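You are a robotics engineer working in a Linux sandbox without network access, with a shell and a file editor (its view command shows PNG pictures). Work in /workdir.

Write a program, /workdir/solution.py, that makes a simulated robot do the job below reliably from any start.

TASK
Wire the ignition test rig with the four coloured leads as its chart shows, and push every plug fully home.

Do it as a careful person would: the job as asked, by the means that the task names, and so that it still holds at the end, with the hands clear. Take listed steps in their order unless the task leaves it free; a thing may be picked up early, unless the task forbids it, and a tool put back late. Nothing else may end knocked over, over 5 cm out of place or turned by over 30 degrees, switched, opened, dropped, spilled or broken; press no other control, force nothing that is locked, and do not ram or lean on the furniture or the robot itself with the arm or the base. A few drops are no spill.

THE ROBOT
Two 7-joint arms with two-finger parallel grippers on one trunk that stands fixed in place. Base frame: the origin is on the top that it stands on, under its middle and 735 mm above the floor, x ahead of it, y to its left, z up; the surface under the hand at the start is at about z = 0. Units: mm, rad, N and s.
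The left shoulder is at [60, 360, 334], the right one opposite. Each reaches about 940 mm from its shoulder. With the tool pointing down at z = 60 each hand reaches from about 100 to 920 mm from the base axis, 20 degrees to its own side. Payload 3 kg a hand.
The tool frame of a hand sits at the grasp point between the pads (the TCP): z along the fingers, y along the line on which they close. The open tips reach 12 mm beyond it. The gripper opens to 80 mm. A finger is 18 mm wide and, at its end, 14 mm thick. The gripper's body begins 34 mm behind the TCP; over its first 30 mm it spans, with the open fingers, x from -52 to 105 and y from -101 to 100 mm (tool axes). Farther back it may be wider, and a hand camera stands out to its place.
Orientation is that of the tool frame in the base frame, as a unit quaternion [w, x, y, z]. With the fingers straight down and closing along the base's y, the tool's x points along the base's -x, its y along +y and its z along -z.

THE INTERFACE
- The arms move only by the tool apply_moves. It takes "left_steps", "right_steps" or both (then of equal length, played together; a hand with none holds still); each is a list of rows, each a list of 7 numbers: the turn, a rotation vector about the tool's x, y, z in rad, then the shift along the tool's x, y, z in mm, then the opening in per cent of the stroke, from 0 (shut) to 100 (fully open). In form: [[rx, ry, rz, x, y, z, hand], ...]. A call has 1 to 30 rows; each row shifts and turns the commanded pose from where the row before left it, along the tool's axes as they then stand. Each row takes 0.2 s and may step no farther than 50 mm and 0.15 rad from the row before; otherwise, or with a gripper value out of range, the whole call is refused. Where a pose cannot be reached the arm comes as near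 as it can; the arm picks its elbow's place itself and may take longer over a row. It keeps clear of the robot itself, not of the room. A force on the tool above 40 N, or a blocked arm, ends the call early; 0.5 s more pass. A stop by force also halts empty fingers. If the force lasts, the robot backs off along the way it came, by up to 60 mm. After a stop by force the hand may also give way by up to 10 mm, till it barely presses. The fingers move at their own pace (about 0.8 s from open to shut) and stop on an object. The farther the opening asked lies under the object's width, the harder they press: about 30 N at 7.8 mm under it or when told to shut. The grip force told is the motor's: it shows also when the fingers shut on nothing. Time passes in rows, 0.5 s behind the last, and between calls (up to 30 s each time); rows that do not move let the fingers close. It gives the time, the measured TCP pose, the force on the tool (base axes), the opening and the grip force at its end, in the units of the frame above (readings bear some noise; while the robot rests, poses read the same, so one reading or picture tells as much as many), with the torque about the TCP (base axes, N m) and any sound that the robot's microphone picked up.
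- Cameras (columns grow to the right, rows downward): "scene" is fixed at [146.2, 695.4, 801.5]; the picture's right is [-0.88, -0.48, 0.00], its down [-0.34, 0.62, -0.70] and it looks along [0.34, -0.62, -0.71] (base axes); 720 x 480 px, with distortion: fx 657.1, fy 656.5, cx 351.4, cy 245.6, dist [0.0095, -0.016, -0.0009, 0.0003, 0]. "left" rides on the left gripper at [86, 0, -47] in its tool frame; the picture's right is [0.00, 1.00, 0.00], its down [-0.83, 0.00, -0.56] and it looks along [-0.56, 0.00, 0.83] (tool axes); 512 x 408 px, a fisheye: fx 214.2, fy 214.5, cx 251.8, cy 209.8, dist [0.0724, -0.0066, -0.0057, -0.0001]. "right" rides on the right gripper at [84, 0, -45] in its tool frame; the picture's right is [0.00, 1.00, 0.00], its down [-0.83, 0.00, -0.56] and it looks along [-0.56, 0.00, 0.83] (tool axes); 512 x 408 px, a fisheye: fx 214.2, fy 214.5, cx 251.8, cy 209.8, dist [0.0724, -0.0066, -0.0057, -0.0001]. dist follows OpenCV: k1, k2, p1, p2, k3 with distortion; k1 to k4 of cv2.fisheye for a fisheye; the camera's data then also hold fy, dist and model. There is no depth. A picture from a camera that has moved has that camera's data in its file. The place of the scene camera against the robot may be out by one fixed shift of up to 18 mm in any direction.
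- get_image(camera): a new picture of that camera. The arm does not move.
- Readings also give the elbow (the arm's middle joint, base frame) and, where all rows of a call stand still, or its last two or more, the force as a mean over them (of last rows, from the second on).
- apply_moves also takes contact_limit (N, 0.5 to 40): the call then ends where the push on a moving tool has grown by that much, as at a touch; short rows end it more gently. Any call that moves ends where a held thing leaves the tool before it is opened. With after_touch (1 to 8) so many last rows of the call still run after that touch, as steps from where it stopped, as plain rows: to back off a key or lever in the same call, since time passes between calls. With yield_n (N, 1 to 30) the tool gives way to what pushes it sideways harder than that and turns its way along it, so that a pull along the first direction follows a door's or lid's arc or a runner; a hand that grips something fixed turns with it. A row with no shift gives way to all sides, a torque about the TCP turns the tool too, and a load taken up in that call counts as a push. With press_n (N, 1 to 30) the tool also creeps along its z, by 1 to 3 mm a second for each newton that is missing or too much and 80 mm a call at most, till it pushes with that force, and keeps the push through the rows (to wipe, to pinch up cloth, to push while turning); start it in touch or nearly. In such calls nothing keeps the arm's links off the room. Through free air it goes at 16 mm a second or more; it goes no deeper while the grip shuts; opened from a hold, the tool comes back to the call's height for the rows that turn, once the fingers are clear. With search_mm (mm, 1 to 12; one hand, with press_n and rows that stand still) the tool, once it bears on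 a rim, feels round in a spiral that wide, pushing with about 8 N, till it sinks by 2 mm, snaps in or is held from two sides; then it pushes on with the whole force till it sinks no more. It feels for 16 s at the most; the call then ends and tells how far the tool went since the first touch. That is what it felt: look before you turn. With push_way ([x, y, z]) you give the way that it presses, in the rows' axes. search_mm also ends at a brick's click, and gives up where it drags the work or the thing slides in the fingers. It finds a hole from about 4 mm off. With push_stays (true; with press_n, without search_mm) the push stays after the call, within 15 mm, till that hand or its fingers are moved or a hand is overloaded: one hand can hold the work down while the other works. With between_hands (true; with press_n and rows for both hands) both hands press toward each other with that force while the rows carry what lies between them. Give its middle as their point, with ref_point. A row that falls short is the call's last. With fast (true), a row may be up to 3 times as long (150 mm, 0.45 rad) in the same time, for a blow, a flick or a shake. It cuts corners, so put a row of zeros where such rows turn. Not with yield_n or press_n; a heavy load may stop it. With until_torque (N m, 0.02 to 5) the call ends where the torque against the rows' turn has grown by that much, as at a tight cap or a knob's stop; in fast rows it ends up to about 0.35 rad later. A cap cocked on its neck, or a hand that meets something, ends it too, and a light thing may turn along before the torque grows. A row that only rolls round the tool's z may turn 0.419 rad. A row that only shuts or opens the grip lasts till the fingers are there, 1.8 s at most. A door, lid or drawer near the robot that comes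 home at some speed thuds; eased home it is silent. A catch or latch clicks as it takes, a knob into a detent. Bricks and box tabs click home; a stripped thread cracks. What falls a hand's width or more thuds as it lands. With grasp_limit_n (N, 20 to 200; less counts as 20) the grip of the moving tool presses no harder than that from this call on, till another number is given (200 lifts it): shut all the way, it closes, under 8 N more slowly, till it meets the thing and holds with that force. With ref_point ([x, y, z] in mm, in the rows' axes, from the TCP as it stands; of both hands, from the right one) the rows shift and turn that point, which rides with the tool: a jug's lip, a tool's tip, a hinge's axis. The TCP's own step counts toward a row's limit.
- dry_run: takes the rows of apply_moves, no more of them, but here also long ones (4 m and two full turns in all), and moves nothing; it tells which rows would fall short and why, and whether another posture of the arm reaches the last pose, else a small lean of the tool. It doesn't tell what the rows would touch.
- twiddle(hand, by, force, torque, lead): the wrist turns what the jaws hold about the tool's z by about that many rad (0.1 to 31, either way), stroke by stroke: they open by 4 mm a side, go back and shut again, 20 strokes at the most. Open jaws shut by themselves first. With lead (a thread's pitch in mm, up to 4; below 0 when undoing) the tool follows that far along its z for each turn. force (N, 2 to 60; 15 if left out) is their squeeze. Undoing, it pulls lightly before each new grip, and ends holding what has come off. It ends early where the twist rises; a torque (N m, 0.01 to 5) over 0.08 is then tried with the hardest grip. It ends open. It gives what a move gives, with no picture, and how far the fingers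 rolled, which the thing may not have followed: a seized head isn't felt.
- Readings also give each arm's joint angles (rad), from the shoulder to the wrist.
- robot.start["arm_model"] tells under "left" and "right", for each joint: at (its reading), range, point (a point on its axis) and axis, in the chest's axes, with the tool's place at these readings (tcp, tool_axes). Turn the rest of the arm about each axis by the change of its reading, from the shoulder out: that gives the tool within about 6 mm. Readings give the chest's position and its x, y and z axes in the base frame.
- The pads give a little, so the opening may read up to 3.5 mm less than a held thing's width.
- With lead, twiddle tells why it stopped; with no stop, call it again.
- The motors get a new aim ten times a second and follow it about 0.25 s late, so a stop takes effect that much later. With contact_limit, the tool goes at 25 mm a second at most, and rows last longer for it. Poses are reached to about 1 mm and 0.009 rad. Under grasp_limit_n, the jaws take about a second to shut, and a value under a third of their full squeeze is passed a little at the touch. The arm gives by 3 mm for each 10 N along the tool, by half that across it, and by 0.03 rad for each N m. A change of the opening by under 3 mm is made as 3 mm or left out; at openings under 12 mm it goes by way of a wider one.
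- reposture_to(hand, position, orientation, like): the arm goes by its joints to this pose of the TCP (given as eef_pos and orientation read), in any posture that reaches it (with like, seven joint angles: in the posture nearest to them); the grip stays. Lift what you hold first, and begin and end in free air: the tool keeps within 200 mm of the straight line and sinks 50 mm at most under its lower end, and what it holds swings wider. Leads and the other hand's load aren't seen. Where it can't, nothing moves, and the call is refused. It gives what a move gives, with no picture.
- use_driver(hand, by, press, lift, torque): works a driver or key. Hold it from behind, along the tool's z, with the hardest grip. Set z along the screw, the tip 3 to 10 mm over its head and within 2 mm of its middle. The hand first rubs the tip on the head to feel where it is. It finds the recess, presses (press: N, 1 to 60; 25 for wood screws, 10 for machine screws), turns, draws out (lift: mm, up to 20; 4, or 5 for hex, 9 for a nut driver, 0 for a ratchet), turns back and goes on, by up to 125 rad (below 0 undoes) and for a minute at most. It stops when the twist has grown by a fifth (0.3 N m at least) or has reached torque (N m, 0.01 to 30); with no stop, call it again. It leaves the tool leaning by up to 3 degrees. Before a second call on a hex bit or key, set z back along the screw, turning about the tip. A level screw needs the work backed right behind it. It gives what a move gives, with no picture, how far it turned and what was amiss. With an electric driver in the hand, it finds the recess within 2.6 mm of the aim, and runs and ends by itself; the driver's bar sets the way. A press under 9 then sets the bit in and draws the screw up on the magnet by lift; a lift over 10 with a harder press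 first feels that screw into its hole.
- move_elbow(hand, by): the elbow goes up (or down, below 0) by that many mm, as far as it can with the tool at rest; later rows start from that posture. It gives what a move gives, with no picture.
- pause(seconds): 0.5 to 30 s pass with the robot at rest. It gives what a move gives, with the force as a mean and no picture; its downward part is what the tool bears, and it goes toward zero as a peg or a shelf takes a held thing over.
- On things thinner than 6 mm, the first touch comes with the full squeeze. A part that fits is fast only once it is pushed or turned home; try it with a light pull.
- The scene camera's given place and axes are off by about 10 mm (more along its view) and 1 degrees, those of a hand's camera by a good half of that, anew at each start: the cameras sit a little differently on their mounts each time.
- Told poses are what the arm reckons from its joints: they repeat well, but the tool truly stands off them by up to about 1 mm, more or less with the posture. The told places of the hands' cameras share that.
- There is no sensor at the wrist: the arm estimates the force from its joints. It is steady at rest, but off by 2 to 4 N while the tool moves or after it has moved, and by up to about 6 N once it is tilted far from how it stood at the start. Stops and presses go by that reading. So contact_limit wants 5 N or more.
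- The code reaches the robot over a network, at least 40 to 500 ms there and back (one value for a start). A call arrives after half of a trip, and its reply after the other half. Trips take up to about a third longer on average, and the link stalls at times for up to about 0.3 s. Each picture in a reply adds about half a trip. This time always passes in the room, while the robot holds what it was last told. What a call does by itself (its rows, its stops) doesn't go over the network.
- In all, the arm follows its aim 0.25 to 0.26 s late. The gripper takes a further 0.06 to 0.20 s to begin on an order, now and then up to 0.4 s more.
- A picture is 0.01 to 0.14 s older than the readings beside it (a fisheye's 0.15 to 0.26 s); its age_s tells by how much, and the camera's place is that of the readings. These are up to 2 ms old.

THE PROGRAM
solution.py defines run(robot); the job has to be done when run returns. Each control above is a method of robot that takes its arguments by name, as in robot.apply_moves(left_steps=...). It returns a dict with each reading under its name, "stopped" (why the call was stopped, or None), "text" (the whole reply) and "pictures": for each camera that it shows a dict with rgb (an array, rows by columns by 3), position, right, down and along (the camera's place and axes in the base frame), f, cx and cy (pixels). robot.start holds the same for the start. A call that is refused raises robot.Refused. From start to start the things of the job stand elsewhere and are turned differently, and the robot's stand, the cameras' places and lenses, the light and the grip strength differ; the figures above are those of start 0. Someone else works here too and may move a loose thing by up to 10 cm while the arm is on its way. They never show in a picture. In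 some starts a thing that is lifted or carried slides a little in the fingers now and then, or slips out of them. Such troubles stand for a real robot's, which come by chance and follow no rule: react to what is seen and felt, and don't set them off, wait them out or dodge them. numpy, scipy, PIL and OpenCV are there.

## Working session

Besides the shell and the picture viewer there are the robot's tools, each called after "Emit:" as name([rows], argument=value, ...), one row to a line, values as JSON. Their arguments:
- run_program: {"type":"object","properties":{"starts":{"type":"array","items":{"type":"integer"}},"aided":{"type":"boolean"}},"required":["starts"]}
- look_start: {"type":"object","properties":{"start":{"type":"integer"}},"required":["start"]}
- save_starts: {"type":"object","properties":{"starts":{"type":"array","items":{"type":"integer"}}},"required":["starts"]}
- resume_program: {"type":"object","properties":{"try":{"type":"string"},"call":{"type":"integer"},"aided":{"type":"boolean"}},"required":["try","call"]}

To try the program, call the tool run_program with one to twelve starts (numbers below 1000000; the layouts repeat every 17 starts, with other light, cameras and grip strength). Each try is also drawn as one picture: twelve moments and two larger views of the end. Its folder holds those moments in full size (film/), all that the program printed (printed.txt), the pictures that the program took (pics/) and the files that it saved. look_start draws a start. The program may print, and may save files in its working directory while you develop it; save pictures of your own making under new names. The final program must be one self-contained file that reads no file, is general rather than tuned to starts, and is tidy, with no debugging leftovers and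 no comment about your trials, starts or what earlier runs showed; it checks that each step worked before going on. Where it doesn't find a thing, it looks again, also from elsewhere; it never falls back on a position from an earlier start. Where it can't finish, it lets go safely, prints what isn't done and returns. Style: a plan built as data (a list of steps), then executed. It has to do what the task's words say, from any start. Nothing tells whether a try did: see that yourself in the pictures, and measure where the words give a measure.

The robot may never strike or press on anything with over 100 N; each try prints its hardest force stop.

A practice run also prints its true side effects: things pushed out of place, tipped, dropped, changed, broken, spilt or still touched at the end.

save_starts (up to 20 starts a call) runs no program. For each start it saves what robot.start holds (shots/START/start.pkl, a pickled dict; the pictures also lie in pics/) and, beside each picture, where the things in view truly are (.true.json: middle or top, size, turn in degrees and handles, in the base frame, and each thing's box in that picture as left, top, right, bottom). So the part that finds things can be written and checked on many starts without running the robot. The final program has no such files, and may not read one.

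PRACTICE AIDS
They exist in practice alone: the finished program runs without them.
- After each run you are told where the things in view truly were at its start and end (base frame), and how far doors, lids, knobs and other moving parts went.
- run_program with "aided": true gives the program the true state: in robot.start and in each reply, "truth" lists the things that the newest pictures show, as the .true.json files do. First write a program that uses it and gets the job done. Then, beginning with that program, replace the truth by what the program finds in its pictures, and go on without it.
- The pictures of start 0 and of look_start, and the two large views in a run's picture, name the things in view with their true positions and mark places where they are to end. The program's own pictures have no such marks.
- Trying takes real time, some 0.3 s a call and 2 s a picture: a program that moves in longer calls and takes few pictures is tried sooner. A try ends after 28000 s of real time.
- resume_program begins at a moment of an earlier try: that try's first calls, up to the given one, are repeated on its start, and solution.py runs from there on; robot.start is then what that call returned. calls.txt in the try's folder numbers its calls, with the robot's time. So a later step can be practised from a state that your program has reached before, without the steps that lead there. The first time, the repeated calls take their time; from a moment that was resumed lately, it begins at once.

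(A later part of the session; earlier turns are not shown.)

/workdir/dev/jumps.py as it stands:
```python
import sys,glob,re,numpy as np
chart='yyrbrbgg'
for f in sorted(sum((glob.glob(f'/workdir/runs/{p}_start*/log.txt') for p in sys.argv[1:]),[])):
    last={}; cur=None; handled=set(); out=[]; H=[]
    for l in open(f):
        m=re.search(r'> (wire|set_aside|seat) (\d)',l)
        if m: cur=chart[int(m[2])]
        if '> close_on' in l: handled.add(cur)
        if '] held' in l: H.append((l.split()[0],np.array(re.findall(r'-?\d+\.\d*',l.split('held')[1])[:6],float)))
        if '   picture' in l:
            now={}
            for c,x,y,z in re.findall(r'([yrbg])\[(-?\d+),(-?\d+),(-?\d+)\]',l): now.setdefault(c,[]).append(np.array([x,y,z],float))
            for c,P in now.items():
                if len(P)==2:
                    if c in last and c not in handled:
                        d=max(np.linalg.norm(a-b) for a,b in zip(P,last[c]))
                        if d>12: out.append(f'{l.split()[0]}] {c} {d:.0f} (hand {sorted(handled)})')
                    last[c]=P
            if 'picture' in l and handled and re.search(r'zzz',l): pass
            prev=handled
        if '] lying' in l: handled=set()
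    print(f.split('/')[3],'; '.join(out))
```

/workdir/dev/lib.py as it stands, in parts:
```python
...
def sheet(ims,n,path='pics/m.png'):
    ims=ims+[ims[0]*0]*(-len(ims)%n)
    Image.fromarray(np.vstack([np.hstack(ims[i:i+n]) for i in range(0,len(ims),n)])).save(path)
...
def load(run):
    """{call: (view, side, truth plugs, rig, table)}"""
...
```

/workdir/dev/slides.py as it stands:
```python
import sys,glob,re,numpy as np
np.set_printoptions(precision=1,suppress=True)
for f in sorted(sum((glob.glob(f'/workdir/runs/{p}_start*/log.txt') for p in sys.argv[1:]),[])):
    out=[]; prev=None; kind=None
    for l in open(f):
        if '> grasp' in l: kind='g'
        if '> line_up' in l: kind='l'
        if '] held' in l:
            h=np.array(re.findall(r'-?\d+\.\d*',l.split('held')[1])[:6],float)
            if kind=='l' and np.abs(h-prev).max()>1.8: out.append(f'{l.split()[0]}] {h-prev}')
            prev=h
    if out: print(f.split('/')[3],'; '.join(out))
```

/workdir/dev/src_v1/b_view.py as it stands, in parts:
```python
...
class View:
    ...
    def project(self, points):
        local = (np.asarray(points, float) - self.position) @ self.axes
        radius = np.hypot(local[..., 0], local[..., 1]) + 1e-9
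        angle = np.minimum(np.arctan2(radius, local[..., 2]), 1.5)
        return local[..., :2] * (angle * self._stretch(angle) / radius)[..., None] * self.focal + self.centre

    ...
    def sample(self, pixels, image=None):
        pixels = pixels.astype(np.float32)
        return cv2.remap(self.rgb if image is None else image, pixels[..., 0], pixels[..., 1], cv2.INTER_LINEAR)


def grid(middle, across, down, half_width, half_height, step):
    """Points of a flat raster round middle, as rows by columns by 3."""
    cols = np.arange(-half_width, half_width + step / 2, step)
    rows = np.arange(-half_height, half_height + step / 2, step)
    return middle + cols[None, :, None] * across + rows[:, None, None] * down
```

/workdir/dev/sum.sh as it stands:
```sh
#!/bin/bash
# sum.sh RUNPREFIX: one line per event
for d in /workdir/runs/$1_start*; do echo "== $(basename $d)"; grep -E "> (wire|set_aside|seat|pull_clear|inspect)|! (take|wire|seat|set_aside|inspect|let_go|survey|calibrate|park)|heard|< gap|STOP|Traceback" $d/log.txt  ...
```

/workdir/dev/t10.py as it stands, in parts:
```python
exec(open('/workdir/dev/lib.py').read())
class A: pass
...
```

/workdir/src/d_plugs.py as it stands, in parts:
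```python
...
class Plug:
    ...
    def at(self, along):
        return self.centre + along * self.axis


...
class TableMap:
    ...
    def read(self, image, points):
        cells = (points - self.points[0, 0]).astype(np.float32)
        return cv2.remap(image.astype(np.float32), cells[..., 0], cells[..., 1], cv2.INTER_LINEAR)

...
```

Emit:
run_program(starts=[28,45,36,25,48,23,17,44,32,24,26,21], aided=true)

```text
start 28: the program ran to its end; ended at 731 s after 398 calls; force stops 0; side effects: none; picture: runs/014_start28/film.png
truly, at the start (base frame, mm): yellow patch lead middle [220.0, 166.0, 3.0]; yellow plug middle [318.0, 195.0, 6.0], turned -94.0 degrees; yellow plug middle [312.0, 124.0, 6.0], turned -94.0 degrees; red patch lead middle [269.0, 44.0, 3.0]; red plug middle [367.0, 70.0, 6.0], turned -96.0 degrees; red plug middle [359.0, -2.0, 6.0], turned -96.0 degrees; blue patch lead middle [270.0, -113.0, 4.0]; blue plug middle [371.0, -113.0, 6.0], turned -110.0 degrees; blue plug middle [346.0, -180.0, 6.0], turned -110.0 degrees; green patch lead middle [198.0, -138.0, 3.0]; green plug middle [300.0, -136.0, 6.0], turned -110.0 degrees; green plug middle [276.0, -204.0, 6.0], turned -110.0 degrees
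truly, at the end (base frame, mm): yellow patch lead middle [311.0, 129.0, 14.0]; yellow plug middle [404.0, 175.0, 30.0], turned -91.0 degrees; yellow plug middle [404.0, 82.0, 30.0], turned -90.0 degrees; red patch lead middle [314.0, -29.0, 14.0]; red plug middle [404.0, 40.0, 30.0], turned -90.0 degrees; red plug middle [404.0, -98.0, 30.0], turned -90.0 degrees; blue patch lead middle [313.0, -72.0, 16.0]; blue plug middle [404.0, -2.0, 30.0], turned -90.0 degrees; blue plug middle [404.0, -140.0, 30.0], turned -90.0 degrees; green patch lead middle [311.0, -234.0, 15.0]; green plug middle [404.0, -182.0, 30.0], turned -90.0 degrees; green plug middle [404.0, -285.0, 30.0], turned -90.0 degrees
set_aside: the leads don't lie as planned
wire: the green plug had to be pulled clear
all plugs are home

start 45: the program ran to its end; ended at 764 s after 422 calls; force stops 0; side effects: none; picture: runs/014_start45/film.png
truly, at the start (base frame, mm): yellow patch lead middle [220.0, 166.0, 3.0]; yellow plug middle [318.0, 195.0, 6.0], turned -94.0 degrees; yellow plug middle [312.0, 124.0, 6.0], turned -94.0 degrees; red patch lead middle [269.0, 44.0, 3.0]; red plug middle [367.0, 70.0, 6.0], turned -96.0 degrees; red plug middle [359.0, -2.0, 6.0], turned -96.0 degrees; blue patch lead middle [270.0, -113.0, 4.0]; blue plug middle [371.0, -113.0, 6.0], turned -110.0 degrees; blue plug middle [346.0, -180.0, 6.0], turned -110.0 degrees; green patch lead middle [198.0, -138.0, 3.0]; green plug middle [300.0, -136.0, 6.0], turned -110.0 degrees; green plug middle [276.0, -204.0, 6.0], turned -110.0 degrees
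truly, at the end (base frame, mm): yellow patch lead middle [311.0, 129.0, 14.0]; yellow plug middle [404.0, 175.0, 30.0], turned -91.0 degrees; yellow plug middle [404.0, 82.0, 30.0], turned -90.0 degrees; red patch lead middle [313.0, -28.0, 14.0]; red plug middle [404.0, 40.0, 30.0], turned -90.0 degrees; red plug middle [404.0, -98.0, 30.0], turned -90.0 degrees; blue patch lead middle [313.0, -72.0, 16.0]; blue plug middle [404.0, -2.0, 30.0], turned -90.0 degrees; blue plug middle [404.0, -140.0, 30.0], turned -90.0 degrees; green patch lead middle [311.0, -238.0, 14.0]; green plug middle [404.0, -182.0, 30.0], turned -89.0 degrees; green plug middle [404.0, -285.0, 30.0], turned -90.0 degrees
set_aside: the leads don't lie as planned
wire: the green plug had to be pulled clear
wire: the green plug has slid in the fingers
all plugs are home

start 36: the program ran to its end; ended at 790 s after 387 calls; force stops 0; side effects: none; picture: runs/014_start36/film.png
truly, at the start (base frame, mm): yellow patch lead middle [242.0, 297.0, 3.0]; yellow plug middle [341.0, 278.0, 6.0], turned -121.0 degrees; yellow plug middle [304.0, 216.0, 6.0], turned -121.0 degrees; red patch lead middle [253.0, 167.0, 3.0]; red plug middle [353.0, 151.0, 6.0], turned -120.0 degrees; red plug middle [318.0, 88.0, 6.0], turned -120.0 degrees; blue patch lead middle [268.0, -105.0, 3.0]; blue plug middle [367.0, -84.0, 6.0], turned -99.0 degrees; blue plug middle [356.0, -155.0, 6.0], turned -98.0 degrees; green patch lead middle [232.0, -143.0, 4.0]; green plug middle [331.0, -119.0, 6.0], turned -96.0 degrees; green plug middle [322.0, -191.0, 6.0], turned -97.0 degrees
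truly, at the end (base frame, mm): yellow patch lead middle [311.0, 228.0, 14.0]; yellow plug middle [404.0, 275.0, 30.0], turned -90.0 degrees; yellow plug middle [404.0, 182.0, 30.0], turned -90.0 degrees; red patch lead middle [314.0, 71.0, 14.0]; red plug middle [404.0, 140.0, 30.0], turned -90.0 degrees; red plug middle [404.0, 2.0, 30.0], turned -90.0 degrees; blue patch lead middle [320.0, 8.0, 17.0]; blue plug middle [404.0, 98.0, 30.0], turned -90.0 degrees; blue plug middle [404.0, -40.0, 30.0], turned -90.0 degrees; green patch lead middle [314.0, -118.0, 18.0]; green plug middle [404.0, -82.0, 30.0], turned -90.0 degrees; green plug middle [404.0, -185.0, 30.0], turned -90.0 degrees
wire: the leads don't lie as planned
all plugs are home

start 25: the program ran to its end; ended at 1103 s after 450 calls; force stops 0; side effects: none; picture: runs/014_start25/film.png
truly, at the start (base frame, mm): yellow patch lead middle [263.0, 305.0, 3.0]; yellow plug middle [361.0, 278.0, 6.0], turned -126.0 degrees; yellow plug middle [319.0, 220.0, 6.0], turned -126.0 degrees; red patch lead middle [276.0, 105.0, 3.0]; red plug middle [371.0, 143.0, 6.0], turned -89.0 degrees; red plug middle [371.0, 71.0, 6.0], turned -89.0 degrees; blue patch lead middle [239.0, -70.0, 3.0]; blue plug middle [312.0, 1.0, 6.0], turned -66.0 degrees; blue plug middle [340.0, -66.0, 6.0], turned -66.0 degrees; green patch lead middle [258.0, -133.0, 4.0]; green plug middle [359.0, -130.0, 6.0], turned -108.0 degrees; green plug middle [336.0, -198.0, 6.0], turned -109.0 degrees
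truly, at the end (base frame, mm): yellow patch lead middle [311.0, 229.0, 14.0]; yellow plug middle [404.0, 275.0, 30.0], turned -90.0 degrees; yellow plug middle [404.0, 182.0, 30.0], turned -90.0 degrees; red patch lead middle [313.0, 71.0, 14.0]; red plug middle [404.0, 140.0, 30.0], turned -90.0 degrees; red plug middle [404.0, 2.0, 30.0], turned -90.0 degrees; blue patch lead middle [314.0, 24.0, 14.0]; blue plug middle [404.0, 98.0, 30.0], turned -90.0 degrees; blue plug middle [404.0, -40.0, 29.0], turned -91.0 degrees; green patch lead middle [313.0, -108.0, 15.0]; green plug middle [394.0, -73.0, 7.0], turned -119.0 degrees; green plug middle [404.0, -185.0, 30.0], turned -90.0 degrees
wire: the leads don't lie as planned
wire: the leads don't lie as planned
wire: the leads don't lie as planned
wire: something lies under the fingers
wire: the left hand was stopped in row 8 (left hand): the force on the tool changed by as much as was asked; the commanded pose now lies on the row's line, as far along as the tool got
wire: the left hand was stopped in row 3 (left hand): the force on the tool changed by as much as was asked; the commanded pose now lies on the row's line, as far along as the tool got
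wire: the left hand was stopped in row 8 (left hand): the force on the tool changed by as much as was asked; the commanded pose now lies on the row's line, as far along as the tool got
wire: the left hand was stopped in row 4 (left hand): the force on the tool changed by as much as was asked; the commanded pose now lies on the row's line, as far along as the tool got
wire: the left hand was stopped in row 8 (left hand): the force on the tool changed by as much as was asked; the commanded pose now lies on the row's line, as far along as the tool got
wire: something lies under the fingers
wire: the left hand was stopped in row 8 (left hand): the force on the tool changed by as much as was asked; the commanded pose now lies on the row's line, as far along as the tool got
wire: something lies under the fingers
wire: the left hand was stopped in row 8 (left hand): the force on the tool changed by as much as was asked; the commanded pose now lies on the row's line, as far along as the tool got
not done: OUT

start 48: the program ran to its end; ended at 703 s after 368 calls; force stops 0; side effects: none; picture: runs/014_start48/film.png
truly, at the start (base frame, mm): yellow patch lead middle [214.0, 277.0, 3.0]; yellow plug middle [313.0, 255.0, 6.0], turned -123.0 degrees; yellow plug middle [273.0, 195.0, 6.0], turned -123.0 degrees; red patch lead middle [214.0, 128.0, 3.0]; red plug middle [315.0, 137.0, 6.0], turned -106.0 degrees; red plug middle [296.0, 68.0, 6.0], turned -106.0 degrees; blue patch lead middle [214.0, 4.0, 3.0]; blue plug middle [315.0, 7.0, 6.0], turned -109.0 degrees; blue plug middle [292.0, -61.0, 6.0], turned -109.0 degrees; green patch lead middle [215.0, -220.0, 3.0]; green plug middle [311.0, -186.0, 6.0], turned -91.0 degrees; green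 plug middle [310.0, -258.0, 6.0], turned -91.0 degrees
truly, at the end (base frame, mm): yellow patch lead middle [261.0, 178.0, 14.0]; yellow plug middle [354.0, 225.0, 30.0], turned -90.0 degrees; yellow plug middle [354.0, 132.0, 30.0], turned -90.0 degrees; red patch lead middle [263.0, 21.0, 15.0]; red plug middle [354.0, 90.0, 30.0], turned -90.0 degrees; red plug middle [354.0, -48.0, 30.0], turned -90.0 degrees; blue patch lead middle [264.0, -22.0, 14.0]; blue plug middle [354.0, 48.0, 30.0], turned -90.0 degrees; blue plug middle [354.0, -90.0, 30.0], turned -90.0 degrees; green patch lead middle [261.0, -183.0, 15.0]; green plug middle [354.0, -132.0, 30.0], turned -90.0 degrees; green plug middle [354.0, -235.0, 30.0], turned -90.0 degrees
all plugs are home

start 23: the program ran to its end; ended at 856 s after 411 calls; force stops 0; side effects: none; picture: runs/014_start23/film.png
truly, at the start (base frame, mm): yellow patch lead middle [203.0, 219.0, 3.0]; yellow plug middle [297.0, 258.0, 6.0], turned -88.0 degrees; yellow plug middle [299.0, 186.0, 6.0], turned -88.0 degrees; red patch lead middle [180.0, 124.0, 3.0]; red plug middle [281.0, 138.0, 6.0], turned -103.0 degrees; red plug middle [264.0, 68.0, 6.0], turned -103.0 degrees; blue patch lead middle [205.0, -88.0, 3.0]; blue plug middle [271.0, -11.0, 6.0], turned -61.0 degrees; blue plug middle [306.0, -75.0, 6.0], turned -61.0 degrees; green patch lead middle [201.0, -202.0, 3.0]; green plug middle [284.0, -144.0, 6.0], turned -76.0 degrees; green plug middle [301.0, -214.0, 6.0], turned -76.0 degrees
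truly, at the end (base frame, mm): yellow patch lead middle [261.0, 229.0, 15.0]; yellow plug middle [354.0, 275.0, 30.0], turned -90.0 degrees; yellow plug middle [354.0, 182.0, 30.0], turned -90.0 degrees; red patch lead middle [263.0, 71.0, 14.0]; red plug middle [354.0, 140.0, 30.0], turned -90.0 degrees; red plug middle [354.0, 2.0, 30.0], turned -90.0 degrees; blue patch lead middle [263.0, 28.0, 16.0]; blue plug middle [354.0, 98.0, 30.0], turned -90.0 degrees; blue plug middle [354.0, -40.0, 30.0], turned -90.0 degrees; green patch lead middle [261.0, -133.0, 15.0]; green plug middle [354.0, -82.0, 30.0], turned -90.0 degrees; green plug middle [354.0, -185.0, 30.0], turned -90.0 degrees
wire: the blue plug has slid in the fingers
all plugs are home

start 17: the program ran to its end; ended at 778 s after 376 calls; force stops 0; side effects: none; picture: runs/014_start17/film.png
truly, at the start (base frame, mm): yellow patch lead middle [265.0, 231.0, 3.0]; yellow plug middle [354.0, 280.0, 6.0], turned -82.0 degrees; yellow plug middle [364.0, 209.0, 6.0], turned -82.0 degrees; red patch lead middle [214.0, 106.0, 4.0]; red plug middle [313.0, 139.0, 6.0], turned -94.0 degrees; red plug middle [305.0, 66.0, 6.0], turned -89.0 degrees; blue patch lead middle [223.0, 10.0, 4.0]; blue plug middle [322.0, 2.0, 6.0], turned -114.0 degrees; blue plug middle [297.0, -62.0, 6.0], turned -115.0 degrees; green patch lead middle [210.0, -132.0, 3.0]; green plug middle [311.0, -125.0, 6.0], turned -107.0 degrees; green plug middle [291.0, -194.0, 6.0], turned -107.0 degrees
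truly, at the end (base frame, mm): yellow patch lead middle [311.0, 229.0, 14.0]; yellow plug middle [404.0, 275.0, 30.0], turned -91.0 degrees; yellow plug middle [404.0, 182.0, 30.0], turned -90.0 degrees; red patch lead middle [313.0, 70.0, 15.0]; red plug middle [404.0, 140.0, 30.0], turned -90.0 degrees; red plug middle [404.0, 2.0, 30.0], turned -90.0 degrees; blue patch lead middle [314.0, 30.0, 14.0]; blue plug middle [404.0, 98.0, 30.0], turned -90.0 degrees; blue plug middle [404.0, -40.0, 30.0], turned -90.0 degrees; green patch lead middle [311.0, -133.0, 15.0]; green plug middle [404.0, -82.0, 30.0], turned -90.0 degrees; green plug middle [404.0, -185.0, 30.0], turned -90.0 degrees
wire: the leads don't lie as planned
wire: the leads don't lie as planned
all plugs are home

start 44: the program ran to its end; ended at 737 s after 401 calls; force stops 0; side effects: none; picture: runs/014_start44/film.png
truly, at the start (base frame, mm): yellow patch lead middle [246.0, 294.0, 3.0]; yellow plug middle [348.0, 294.0, 6.0], turned -111.0 degrees; yellow plug middle [322.0, 227.0, 6.0], turned -111.0 degrees; red patch lead middle [230.0, 172.0, 3.0]; red plug middle [331.0, 167.0, 6.0], turned -113.0 degrees; red plug middle [303.0, 101.0, 6.0], turned -113.0 degrees; blue patch lead middle [263.0, -11.0, 3.0]; blue plug middle [367.0, 3.0, 6.0], turned -94.0 degrees; blue plug middle [346.0, -48.0, 6.0], turned -93.0 degrees; green patch lead middle [244.0, -125.0, 3.0]; green plug middle [346.0, -128.0, 6.0], turned -111.0 degrees; green plug middle [319.0, -193.0, 6.0], turned -112.0 degrees
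truly, at the end (base frame, mm): yellow patch lead middle [311.0, 229.0, 14.0]; yellow plug middle [404.0, 275.0, 30.0], turned -90.0 degrees; yellow plug middle [404.0, 182.0, 30.0], turned -90.0 degrees; red patch lead middle [313.0, 72.0, 14.0]; red plug middle [404.0, 140.0, 30.0], turned -90.0 degrees; red plug middle [404.0, 2.0, 30.0], turned -90.0 degrees; blue patch lead middle [313.0, 28.0, 16.0]; blue plug middle [404.0, 98.0, 30.0], turned -90.0 degrees; blue plug middle [404.0, -40.0, 30.0], turned -90.0 degrees; green patch lead middle [311.0, -134.0, 15.0]; green plug middle [404.0, -82.0, 30.0], turned -90.0 degrees; green plug middle [404.0, -185.0, 30.0], turned -89.0 degrees
all plugs are home

start 32: the program ran to its end; ended at 837 s after 379 calls; force stops 0; side effects: none; picture: runs/014_start32/film.png
truly, at the start (base frame, mm): yellow patch lead middle [242.0, 243.0, 3.0]; yellow plug middle [342.0, 260.0, 6.0], turned -101.0 degrees; yellow plug middle [328.0, 189.0, 6.0], turned -101.0 degrees; red patch lead middle [256.0, 86.0, 3.0]; red plug middle [351.0, 142.0, 6.0], turned -75.0 degrees; red plug middle [347.0, 70.0, 6.0], turned -77.0 degrees; blue patch lead middle [266.0, 8.0, 3.0]; blue plug middle [357.0, -18.0, 6.0], turned -124.0 degrees; blue plug middle [335.0, -66.0, 6.0], turned -120.0 degrees; green patch lead middle [244.0, -238.0, 3.0]; green plug middle [340.0, -206.0, 6.0], turned -51.0 degrees
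truly, at the end (base frame, mm): yellow patch lead middle [311.0, 229.0, 14.0]; yellow plug middle [404.0, 275.0, 30.0], turned -90.0 degrees; yellow plug middle [404.0, 182.0, 30.0], turned -90.0 degrees; red patch lead middle [313.0, 71.0, 15.0]; red plug middle [404.0, 140.0, 30.0], turned -90.0 degrees; red plug middle [404.0, 2.0, 30.0], turned -90.0 degrees; blue patch lead middle [314.0, 29.0, 14.0]; blue plug middle [404.0, 98.0, 30.0], turned -90.0 degrees; blue plug middle [404.0, -40.0, 30.0], turned -90.0 degrees; green patch lead middle [311.0, -134.0, 15.0]; green plug middle [404.0, -82.0, 30.0], turned -90.0 degrees; green plug middle [404.0, -185.0, 30.0], turned -89.0 degrees
set_aside: the leads don't lie as planned
all plugs are home

start 24: the program ran to its end; ended at 686 s after 390 calls; force stops 0; side effects: none; picture: runs/014_start24/film.png
truly, at the start (base frame, mm): yellow patch lead middle [220.0, 254.0, 3.0]; yellow plug middle [320.0, 275.0, 6.0], turned -99.0 degrees; yellow plug middle [308.0, 204.0, 6.0], turned -99.0 degrees; red patch lead middle [265.0, 142.0, 3.0]; red plug middle [367.0, 138.0, 6.0], turned -113.0 degrees; red plug middle [338.0, 72.0, 6.0], turned -113.0 degrees; blue patch lead middle [237.0, -7.0, 3.0]; blue plug middle [338.0, -5.0, 6.0], turned -110.0 degrees; blue plug middle [314.0, -73.0, 6.0], turned -110.0 degrees; green patch lead middle [252.0, -214.0, 3.0]; green plug middle [339.0, -162.0, 6.0], turned -80.0 degrees; green plug middle [352.0, -233.0, 6.0], turned -80.0 degrees
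truly, at the end (base frame, mm): yellow patch lead middle [311.0, 229.0, 14.0]; yellow plug middle [404.0, 275.0, 30.0], turned -90.0 degrees; yellow plug middle [404.0, 182.0, 30.0], turned -90.0 degrees; red patch lead middle [313.0, 72.0, 14.0]; red plug middle [404.0, 140.0, 30.0], turned -90.0 degrees; red plug middle [404.0, 2.0, 30.0], turned -90.0 degrees; blue patch lead middle [313.0, 29.0, 16.0]; blue plug middle [404.0, 98.0, 30.0], turned -90.0 degrees; blue plug middle [404.0, -40.0, 30.0], turned -90.0 degrees; green patch lead middle [311.0, -134.0, 15.0]; green plug middle [404.0, -82.0, 30.0], turned -90.0 degrees; green plug middle [404.0, -185.0, 30.0], turned -89.0 degrees
all plugs are home

start 26: the program ran to its end; ended at 698 s after 363 calls; force stops 0; side effects: none; picture: runs/014_start26/film.png
truly, at the start (base frame, mm): yellow patch lead middle [267.0, 272.0, 3.0]; yellow plug middle [365.0, 295.0, 6.0], turned -98.0 degrees; yellow plug middle [355.0, 223.0, 6.0], turned -98.0 degrees; red patch lead middle [217.0, 117.0, 3.0]; red plug middle [313.0, 151.0, 6.0], turned -91.0 degrees; red plug middle [311.0, 79.0, 6.0], turned -91.0 degrees; blue patch lead middle [269.0, -12.0, 3.0]; blue plug middle [353.0, 44.0, 6.0], turned -77.0 degrees; blue plug middle [369.0, -27.0, 6.0], turned -77.0 degrees; green patch lead middle [265.0, -173.0, 3.0]; green plug middle [338.0, -102.0, 6.0], turned -66.0 degrees; green plug middle [367.0, -168.0, 6.0], turned -66.0 degrees
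truly, at the end (base frame, mm): yellow patch lead middle [311.0, 228.0, 15.0]; yellow plug middle [404.0, 275.0, 30.0], turned -90.0 degrees; yellow plug middle [404.0, 182.0, 30.0], turned -90.0 degrees; red patch lead middle [313.0, 71.0, 16.0]; red plug middle [404.0, 140.0, 30.0], turned -90.0 degrees; red plug middle [404.0, 2.0, 30.0], turned -90.0 degrees; blue patch lead middle [314.0, 29.0, 14.0]; blue plug middle [404.0, 98.0, 30.0], turned -90.0 degrees; blue plug middle [404.0, -40.0, 30.0], turned -90.0 degrees; green patch lead middle [311.0, -134.0, 15.0]; green plug middle [404.0, -82.0, 30.0], turned -90.0 degrees; green plug middle [404.0, -185.0, 30.0], turned -90.0 degrees
all plugs are home

start 21: the program ran to its end; ended at 816 s after 432 calls; force stops 0; side effects: none; picture: runs/014_start21/film.png
truly, at the start (base frame, mm): yellow patch lead middle [270.0, 283.0, 3.0]; yellow plug middle [369.0, 263.0, 6.0], turned -122.0 degrees; yellow plug middle [331.0, 202.0, 6.0], turned -122.0 degrees; red patch lead middle [228.0, 110.0, 3.0]; red plug middle [325.0, 143.0, 6.0], turned -92.0 degrees; red plug middle [322.0, 71.0, 6.0], turned -92.0 degrees; blue patch lead middle [233.0, -66.0, 3.0]; blue plug middle [315.0, -5.0, 6.0], turned -74.0 degrees; blue plug middle [333.0, -75.0, 6.0], turned -73.0 degrees; green patch lead middle [221.0, -149.0, 4.0]; green plug middle [320.0, -136.0, 6.0], turned -102.0 degrees; green plug middle [307.0, -205.0, 6.0], turned -103.0 degrees
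truly, at the end (base frame, mm): yellow patch lead middle [311.0, 229.0, 14.0]; yellow plug middle [404.0, 275.0, 30.0], turned -90.0 degrees; yellow plug middle [404.0, 182.0, 30.0], turned -91.0 degrees; red patch lead middle [313.0, 71.0, 14.0]; red plug middle [404.0, 140.0, 30.0], turned -90.0 degrees; red plug middle [404.0, 2.0, 30.0], turned -90.0 degrees; blue patch lead middle [313.0, 29.0, 16.0]; blue plug middle [404.0, 98.0, 30.0], turned -90.0 degrees; blue plug middle [404.0, -40.0, 30.0], turned -90.0 degrees; green patch lead middle [311.0, -133.0, 14.0]; green plug middle [404.0, -82.0, 30.0], turned -90.0 degrees; green plug middle [404.0, -185.0, 30.0], turned -90.0 degrees
wire: the green plug has slid in the fingers
wire: the green plug has slid in the fingers
all plugs are home
```

```bash
cd /workdir && dev/sum.sh 014 | grep -A1 start25 | cut -c1-1500; cat > dev/flat.py <<'E'
"""flat.py RUN first last side: survey views, flattened"""
exec(open('/workdir/dev/lib.py').read())
ims=[]
for spec in sys.argv[1:]:
    run,a,b,sd=spec.split(':'); D=load(run)
    for n in sorted(D):
        v,side,tr,g,tab=D[n]
        if v.position[2]>200 and int(a)<=n<=int(b):
            pts=grid(g.at(-90,float(sd),6),-g.left,-g.inward,190,120,1.0); im=np.clip(v.sample(v.project(pts))*1.5,0,255).astype(np.uint8)
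            cv2.putText(im,str(n),(3,230),0,.5,(255,255,0)); ims.append(im)
sheet(ims[:16],4)
E
python3 dev/flat.py 014_start25:140:420:-70; python3 dev/slides.py 014; python3 dev/jumps.py 014 | grep "]"
```

```text
== 014_start25
33 > wire 2; 54 snap; 68 > wire 1; 92 snap; 107 > wire 0; 132 snap; 145 > set_aside 4 <r [355.   43.4   6. ] -0.0 0.0>; 164 > wire 3; 189 snap; 203 > wire 4; 206 ! take the leads don't lie as planned; 206 ! wire the leads don't lie as planned; 206 > wire 4; 229 snap; 243 > wire 7; 269 snap; 282 > wire 5; 285 ! take the leads don't lie as planned; 285 ! wire the leads don't lie as planned; 285 > wire 5; 319 snap; 325 > wire 6; 328 ! take the leads don't lie as planned; 328 ! wire the leads don't lie as planned; 328 > wire 6; 335 STOP stopped in row 4 (left hand): the force on the tool changed by as much as was ask; 336 ! take something lies under the fingers; 336 ! wire something lies under the fingers; 341 > wire 6; 343 > pull_clear <g [391.2 -74.3   6. ] -31.4 -0.0> TableMap array {}; 345 STOP stopped in row 8 (left hand): the force on the tool changed by as much as was ask; 345 ! take the left hand was stopped in row 8 (left hand): the force on the tool changed b; 345 ! wire the left hand was stopped in row 8 (left hand): the force on the tool changed b; 350 > wire 6; 356 STOP stopped in row 3 (left hand): the force on the tool changed by as much as was ask; 356 ! take the left hand was stopped in row 3 (left hand): the force on the tool changed b; 356 ! wire the left hand was stopped in row 3 (left hand): the force on the tool changed b; 361 > wire 6; 363 > pull_clear <g [391.5 -73.    6. ] -31.2 0.0> TableMap array {}; 365 STOP stopped in row 8 (left hand): the force on t
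014_start23 [210] [-0.8  1.   2.6 -0.8  1.  -3.4]
014_start36 [354] [ 2.1 -0.5 -1.3  2.3 -0.2  0.2]
014_start17 [172] r 13 (hand ['b'])
014_start25 [298] g 49 (hand ['b']); [328] g 14 (hand ['b'])
014_start36 [257] g 13 (hand ['b'])
```

View /workdir/pics/m.png

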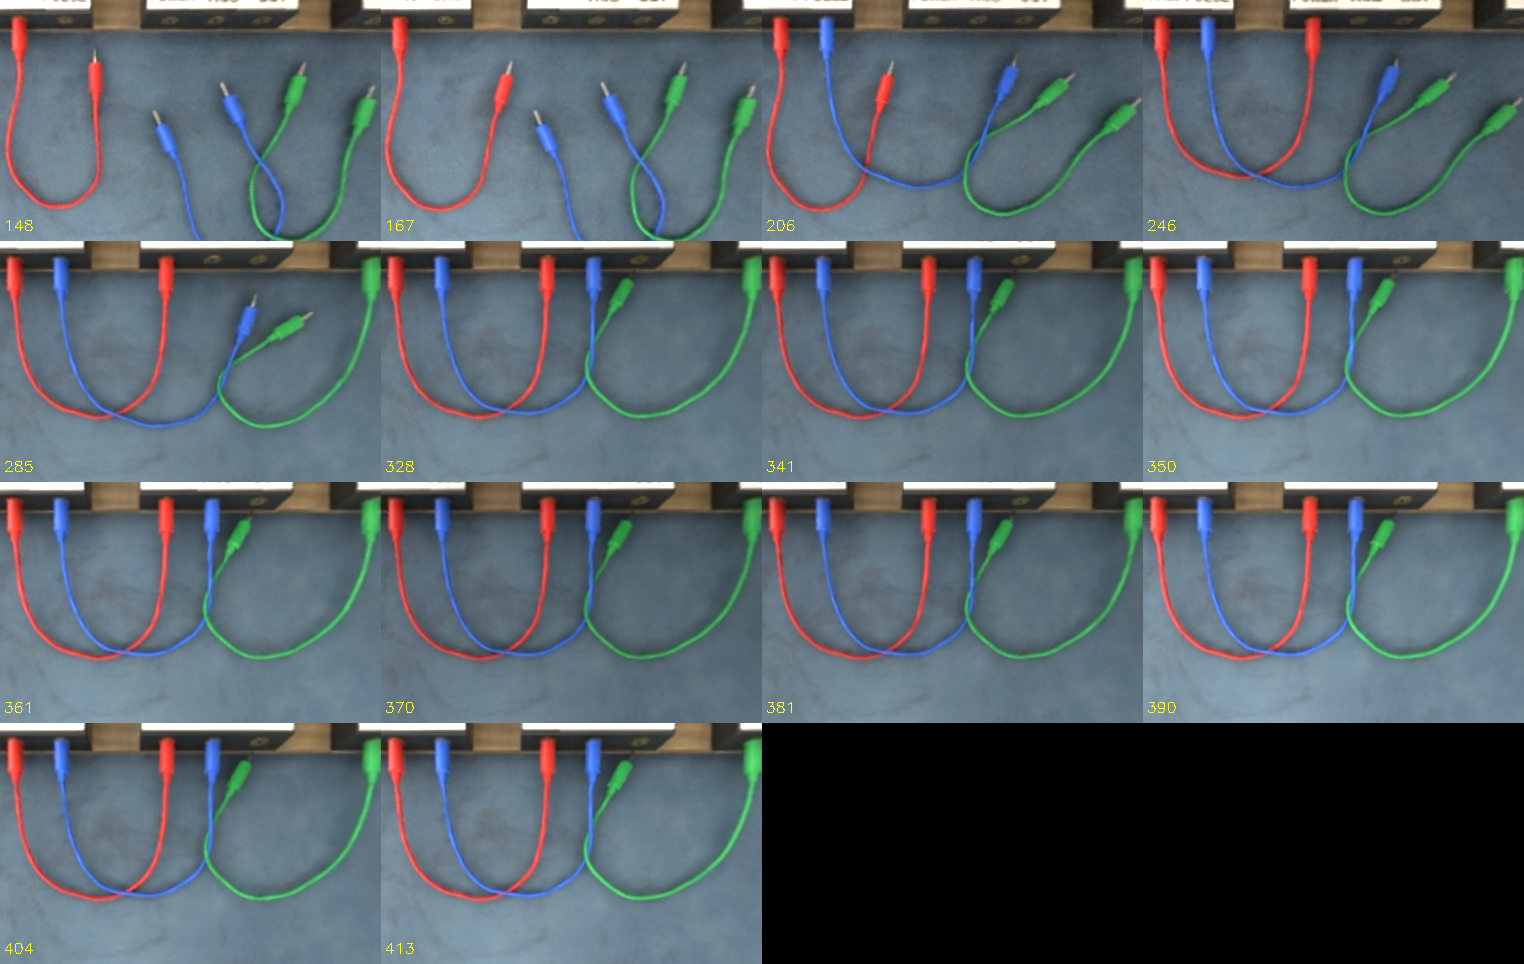

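```bash
cd /workdir && awk '/^\[3(29|3[0-7]|4[1-6]) /' runs/014_start25/log.txt | grep -v picture | cut -c1-170; python3 dev/show.py "014_start25:330-344" "(106,40,406,340)" 1.2
```

```text
[329 769s]      apply l (447.00, -75.90, 110.30) F (-1.20, 1.60, 0.40) w 21.10 j [ 0.4  0.5  0.4  2.1 -0.3  0.6  1.1] e 241 
[330 769s]     fit <g [392.8 -74.9   6. ] -31.0 0.0> (<g [391.6 -74.3   6. ] -31.3 0.0>, 1.00)
[330 769s] > grasp 6 <g [391.6 -74.3   6. ] -31.3 0.0>
[331 773s]      apply l (389.70, -73.20, 100.40) F (-1.40, 1.10, 1.20) w 21.10 j [ 0.4  0.4  0.5  2.2 -0.4  0.6  0.7] e 250 
[332 776s]      apply l (389.70, -73.80, 52.80) F (-0.90, -0.10, 2.30) w 21.10 j [ 0.4  0.6  0.5  2.2 -0.5  0.5  0.7] e 233 
[333 776s]     fit <g [391.6 -74.3   6. ] -31.3 0.0> (<g [391.5 -74.5   6. ] -30.7 -0.1>, 0.77)
[333 776s] > close_on [390.21 -73.74   6.04] -0.54 14.00
[334 780s]      apply l (389.30, -74.10, 24.10) F (-1.10, 0.80, 4.80) w 21.10 j [ 0.5  0.6  0.4  2.2 -0.6  0.4  0.8] e 219 
[335 782s]      apply l (388.70, -74.40, 22.40) F (-2.40, -0.10, 2.50) w 21.10 j [ 0.5  0.6  0.4  2.2 -0.6  0.4  0.8] e 218 STOP stopped in row 4 (left hand): the force o
[336 783s]      apply l (388.70, -74.30, 22.40) F (-3.70, -1.10, 1.70) w 20.70 j [ 0.5  0.6  0.4  2.2 -0.6  0.4  0.8] e 220 
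[336 783s] ! close_on something lies under the fingers
[336 783s] ! grasp something lies under the fingers
[336 783s] ! take something lies under the fingers
[336 783s] ! wire something lies under the fingers
[336 783s] > let_go
[337 785s]      apply l (388.30, -74.90, 22.70) F (-4.60, -2.50, 1.10) w 23.30 j [ 0.5  0.6  0.4  2.2 -0.6  0.4  0.8] e 219 
[341 799s] lying {6:<g [392.7 -76.1   6. ] -29.0 0.0>} {0, 1, 2, 3, 4, 5, 7} {0, 1, 2, 3, 4, 5, 7} {}
[341 799s] > make_plan
[341 799s] < make_plan ((wire, 6), (inspect))
[341 799s] > wire 6
[341 799s] > take 6 [414.29 -82.6   30.  ]
[342 803s]      apply l (448.60, -75.70, 110.00) F (-1.40, 1.20, 2.50) w 23.70 j [ 0.3  0.5  0.5  2.1 -0.4  0.7  1.1] e 252 
[343 803s]     fit <g [392.4 -75.    6. ] -31.0 0.0> (<g [391.2 -74.3   6. ] -31.4 -0.0>, 1.00)
[343 803s] > pull_clear <g [391.2 -74.3   6. ] -31.4 -0.0> TableMap array {}
[344 806s]      apply l (363.60, -57.70, 110.60) F (-0.50, 0.30, 2.30) w 15.90 j [ 0.2  0.4  0.7  2.3 -0.4  0.6  0.7] e 268 
[344 806s] > close_on [362.86 -57.51   6.02] -0.50 13.20
[345 811s]      apply l (362.80, -58.20, 43.20) F (0.30, -0.10, 0.50) w 15.50 j [ 0.4  0.5  0.5  2.3 -0.6  0.4  0.9] e 239 STOP stopped in row 8 (left hand): the force on
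[345 811s] ! close_on the left hand was stopped in row 8 (left hand): the force on the tool changed by as much as was asked; the commanded pose now lies on the row's line
[345 811s] ! pull_clear the left hand was stopped in row 8 (left hand): the force on the tool changed by as much as was asked; the commanded pose now lies on the row's li
[345 811s] ! take the left hand was stopped in row 8 (left hand): the force on the tool changed by as much as was asked; the commanded pose now lies on the row's line, as
[345 811s] ! wire the left hand was stopped in row 8 (left hand): the force on the tool changed by as much as was asked; the commanded pose now lies on the row's line, as
[345 811s] > let_go
[346 813s]      apply l (362.70, -58.30, 43.90) F (-3.60, -0.40, 0.80) w 23.30 j [ 0.4  0.5  0.5  2.3 -0.6  0.4  0.9] e 241 
['25:330', '25:333', '25:341', '25:343']
```

View /workdir/pics/m.png

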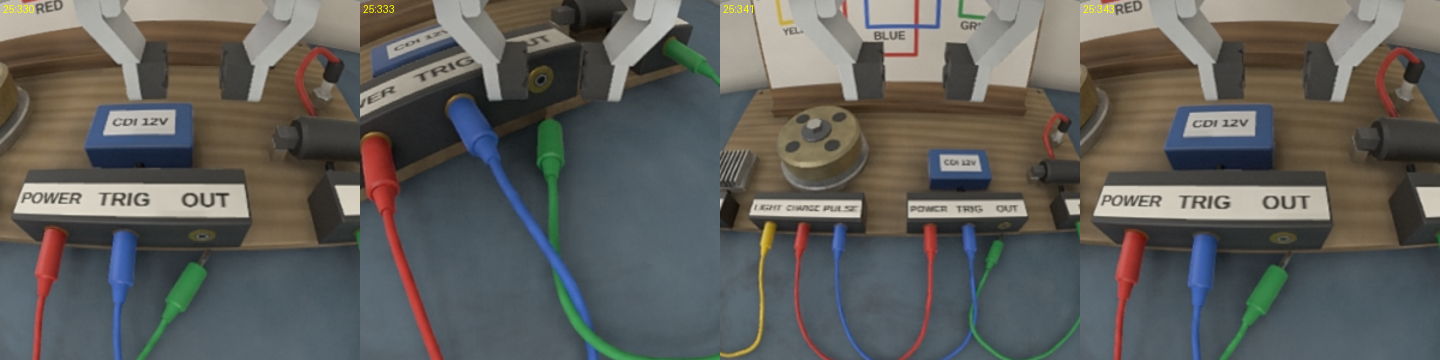

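```bash
cd /workdir && for s in 21 23 45; do grep -B7 "! line_up" runs/014_start$s/log.txt | grep -E "apply|picture|< find|! line" | tail -n 8 | sed -E 's/ j \[.*//' | cut -c1-190;  grep -B25 "! line_up" runs/014_start$s/log.txt | grep -E "held \[" | cut -c1-150; done; python3 dev/show.py "$(for s in 21 23 45; do for n in $(grep '! line_up' runs/014_start$s/log.txt | sed -E 's/\[([0-9]+).*/\1/'); do echo -n "014_start$s:$((n-5))-$n "; done; done)" "(176,60,336,220)" 1.2
```

```text
[310 576s] < find_held ([[ -2.09   1.04   9.87] [-31.08   0.6    9.93]], 0.86)
[310 576s] ! line_up the green plug has slid in the fingers
[330 620s] < find_held ([[ -1.27   0.99   9.57] [-30.25   0.75  10.77]], 0.91)
[330 620s] ! line_up the green plug has slid in the fingers
[326 611s] held [[ -1.45  -0.01   9.31] [-30.45   0.07   9.48]] [[ 3.    0.   -1.68] [ 3.12  0.    0.75]]
[142 299s] < find_held ([[  0.38  -0.03   7.57] [-28.59  -0.09   8.85]], 1.00)
[143 301s]      apply r (311.50, 97.70, 41.90) F (0.10, 2.30, -1.00) w 10.90
[144 301s]    picture right y[354,275,30]0/90 y[301,185,6]-11/90 r[354,140,30]0/90 r[309,44,6]-14/90 b[316,98,32]0/90 b[306,-70,6]-35/90 g[284,-144,6]14/90 g[301,-214,6]14/90
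[144 301s] < find_held ([[ -0.06   0.06   8.32] [-29.04  -0.01   9.21]], 0.97)
[144 301s] ! line_up the blue plug has slid in the fingers
[138 287s] held [[ -1.48  -0.01   9.6 ] [-30.48  -0.01   9.67]] [[ 2.89  0.   -2.95] [ 3.09 -0.    0.33]]
[322 594s]      apply l (363.70, -181.30, 40.80) F (-0.60, 1.10, 1.20) w 10.90
[323 594s]    picture left y[404,175,30]-1/91 y[404,82,30]0/90 r[404,40,30]0/90 r[359,-57,6]-12/90 b[404,-2,30]0/90 b[404,-140,30]0/90 g[368,-181,31]0/94 g[404,-285,30]0/90
[323 594s] < find_held ([[  1.24   0.48   7.82] [-27.76   0.37   8.23]], 0.89)
[323 594s] ! line_up the green plug has slid in the fingers
[319 583s] held [[ -1.53  -0.04   9.7 ] [-30.53  -0.11   9.62]] [[ 4.36  0.   -3.21] [ 4.49  0.   -0.32]]
['21:306', '21:308', '21:310', '21:326', '21:330', '23:142', '23:144', '45:319', '45:323']
```

View /workdir/pics/m.png

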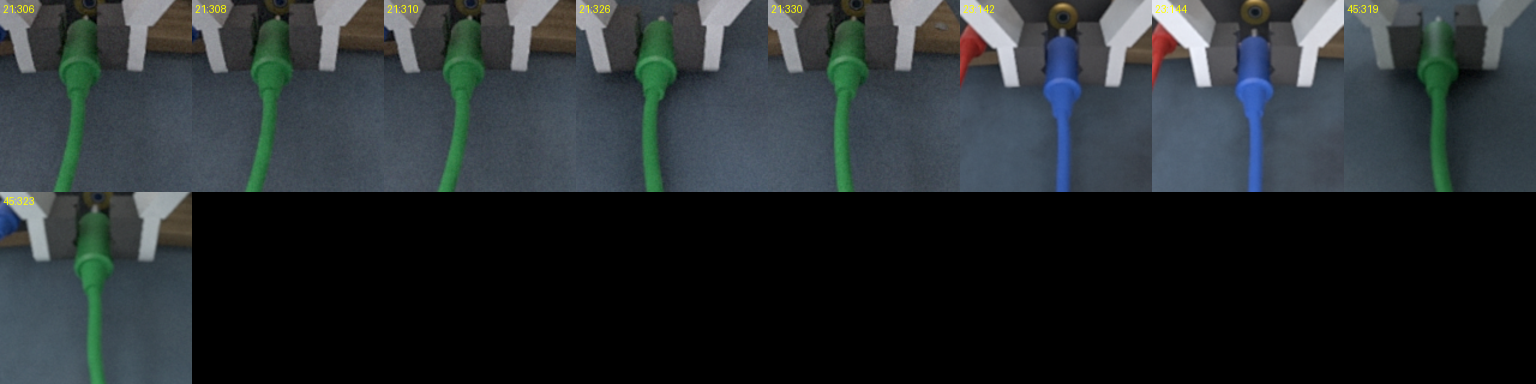

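```bash
cd /workdir && cat > dev/heldacc.py <<'E'
import sys,glob,re,numpy as np
np.set_printoptions(precision=2,suppress=True,linewidth=170)
chart='yyrbrbgg'; R=[]; N=[]
for f in sorted(sum((glob.glob(f'/workdir/runs/{p}_start*/log.txt') for p in sys.argv[1:]),[])):
    kind=None
    for l in open(f):
        m=re.search(r'> wire (\d)',l)
        if m: c=chart[int(m[1])]
        m=re.search(r'apply \w \((.*?)\)',l)
        if m: p=np.array(m[1].split(','),float)
        if '   picture' in l: T=[(k,np.array([x,y,z],float),int(t)) for k,x,y,z,t in re.findall(r'([yrbg])\[(-?\d+),(-?\d+),(-?\d+)\]-?\d+/(\d+)',l)]; pp=p
        if '> grasp' in l: kind='g'
        if '> line_up' in l: kind='l'
        if '] held' in l:
            h=np.array(re.findall(r'-?\d+\.\d*',l.split('held')[1])[:6],float)
            if kind=='g': g=h
            else:
                t=[(q,tilt) for k,q,tilt in T if k==c and np.linalg.norm(q-pp)<20]
                if t: d=t[0][0]-[3,0,0]-pp; R.append([*([-1,1,-1]*d),t[0][1]-90,*g,*h,'yrbg'.index(c)]); N.append(f.split('/')[3]+l.split()[0])
R=np.array(R); T=R[:,:3]; G=R[:,4:10]; H=R[:,10:16]
print(len(R),'true z',np.percentile(T[:,2],[0,5,50,95,100]),'tilt',np.percentile(R[:,3],[0,5,50,95,100]))
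for n,E in (('grasp',G[:,:3]-T),('seen',H[:,:3]-T),('mean',(G+H)[:,:3]/2-T)): print(n,E.mean(0),E.std(0),np.abs(E-E.mean(0)).max(0))
print('tip z seen-grasp',np.percentile((H-G)[:,5],[0,5,50,95,100]),'x',np.percentile((H-G)[:,3],[0,5,50,95,100]))
E=G[:,:3]-T; E-=E.mean(0)
for i in np.flatnonzero((np.abs(E).max(1)>1.6)|(np.abs(R[:,3])>3)): print(N[i],'true-grasp',-E[i],'tilt',R[i,3],'seen-grasp',(H-G)[i])
E
python3 dev/heldacc.py 009 010 011 013 014
```

```text
264 true z [ 6.   6.8  8.4  9.3 10.4] tilt [-4.  0.  0.  0.  3.]
grasp [-0.13  0.06  0.21] [0.91 0.54 0.42] [4.25 1.73 1.91]
seen [-0.09  0.17  0.13] [1.13 0.57 0.48] [5.06 1.61 1.76]
mean [-0.11  0.12  0.17] [0.94 0.52 0.38] [3.37 1.67 1.36]
tip z seen-grasp [-6.43 -0.85 -0.17  0.32  0.88] x [-1.49 -0.91 -0.    0.95  8.82]
009_start1[202 true-grasp [ 1.62 -1.46  1.12] tilt -2.0 seen-grasp [-1.34 -0.36  1.33 -1.49 -0.43 -0.78]
009_start2[302 true-grasp [ 1.18 -1.73 -0.39] tilt -2.0 seen-grasp [-0.03 -0.01 -0.03 -0.04  0.01 -0.19]
009_start4[260 true-grasp [-2.88 -0.43 -0.9 ] tilt 0.0 seen-grasp [ 1.01  0.17 -0.88  0.99  0.26 -1.17]
009_start5[165 true-grasp [-1.92 -0.61  0.21] tilt 0.0 seen-grasp [ 0.63  0.76 -0.86  0.65  0.58 -0.71]
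010_start11[304 true-grasp [ 1.08  0.02 -1.39] tilt -4.0 seen-grasp [ 0.26  0.46 -0.14  0.27  0.32 -0.05]
010_start11[397 true-grasp [ 4.25 -0.25 -0.89] tilt 0.0 seen-grasp [ 9.35  0.13 -2.73  8.82  0.06 -6.43]
010_start6[188 true-grasp [ 2.17 -1.04 -0.5 ] tilt 0.0 seen-grasp [-0.81 -0.69  0.19 -0.83 -0.76  0.02]
010_start6[354 true-grasp [-2.13 -0.31 -0.49] tilt 0.0 seen-grasp [-0.88 -0.27 -0.33 -0.89 -0.3  -0.45]
011_start14[128 true-grasp [ 2.35 -0.   -0.09] tilt -1.0 seen-grasp [-0.11 -0.4  -0.36 -0.13 -0.48 -0.52]
013_start11[101 true-grasp [ 1.65  0.16 -0.29] tilt 0.0 seen-grasp [ 0.59 -0.4  -0.58  0.59 -0.49 -0.58]
013_start11[407 true-grasp [-1.93  0.07 -0.49] tilt 0.0 seen-grasp [-0.22 -0.2   0.26 -0.23 -0.26  0.15]
013_start6[90 true-grasp [-2.03  0.78  0.11] tilt 0.0 seen-grasp [-0.06  0.55 -0.12 -0.08  0.62 -0.3 ]
014_start23[210 true-grasp [ 1.95 -0.55  1.91] tilt 2.0 seen-grasp [-0.81  0.97  2.57 -0.78  0.99 -3.43]
014_start25[260 true-grasp [1.62 0.38 0.  ] tilt 0.0 seen-grasp [-0.86 -0.09  0.43 -0.9  -0.32  0.01]
014_start26[89 true-grasp [-2.54  0.74  0.11] tilt 0.0 seen-grasp [ 1.24 -0.44 -0.43  1.23 -0.52 -0.64]
014_start26[255 true-grasp [-1.63 -0.05  0.01] tilt 0.0 seen-grasp [-0.93 -0.23  0.22 -0.96 -0.06 -0.31]
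014_start28[138 true-grasp [1.95 0.96 0.01] tilt 0.0 seen-grasp [-0.16  0.16  0.43 -0.21  0.27 -0.09]
014_start28[258 true-grasp [ 2.65 -0.24 -1.19] tilt -4.0 seen-grasp [ 0.28 -0.25 -0.13  0.3  -0.41  0.03]
014_start28[314 true-grasp [ 1.72 -0.46 -0.08] tilt 0.0 seen-grasp [ 0.39 -0.06  0.12  0.47 -0.18  0.24]
014_start28[360 true-grasp [ 1.79 -0.62  0.21] tilt 0.0 seen-grasp [ 0.16 -0.12  0.11  0.15 -0.11 -0.09]
014_start44[103 true-grasp [ 1.68 -0.31  0.71] tilt 0.0 seen-grasp [-0.79  0.03  0.45 -0.86 -0.06 -0.88]
014_start44[267 true-grasp [1.65 0.06 0.11] tilt 0.0 seen-grasp [-0.06 -0.31  0.   -0.1  -0.42 -0.35]
```

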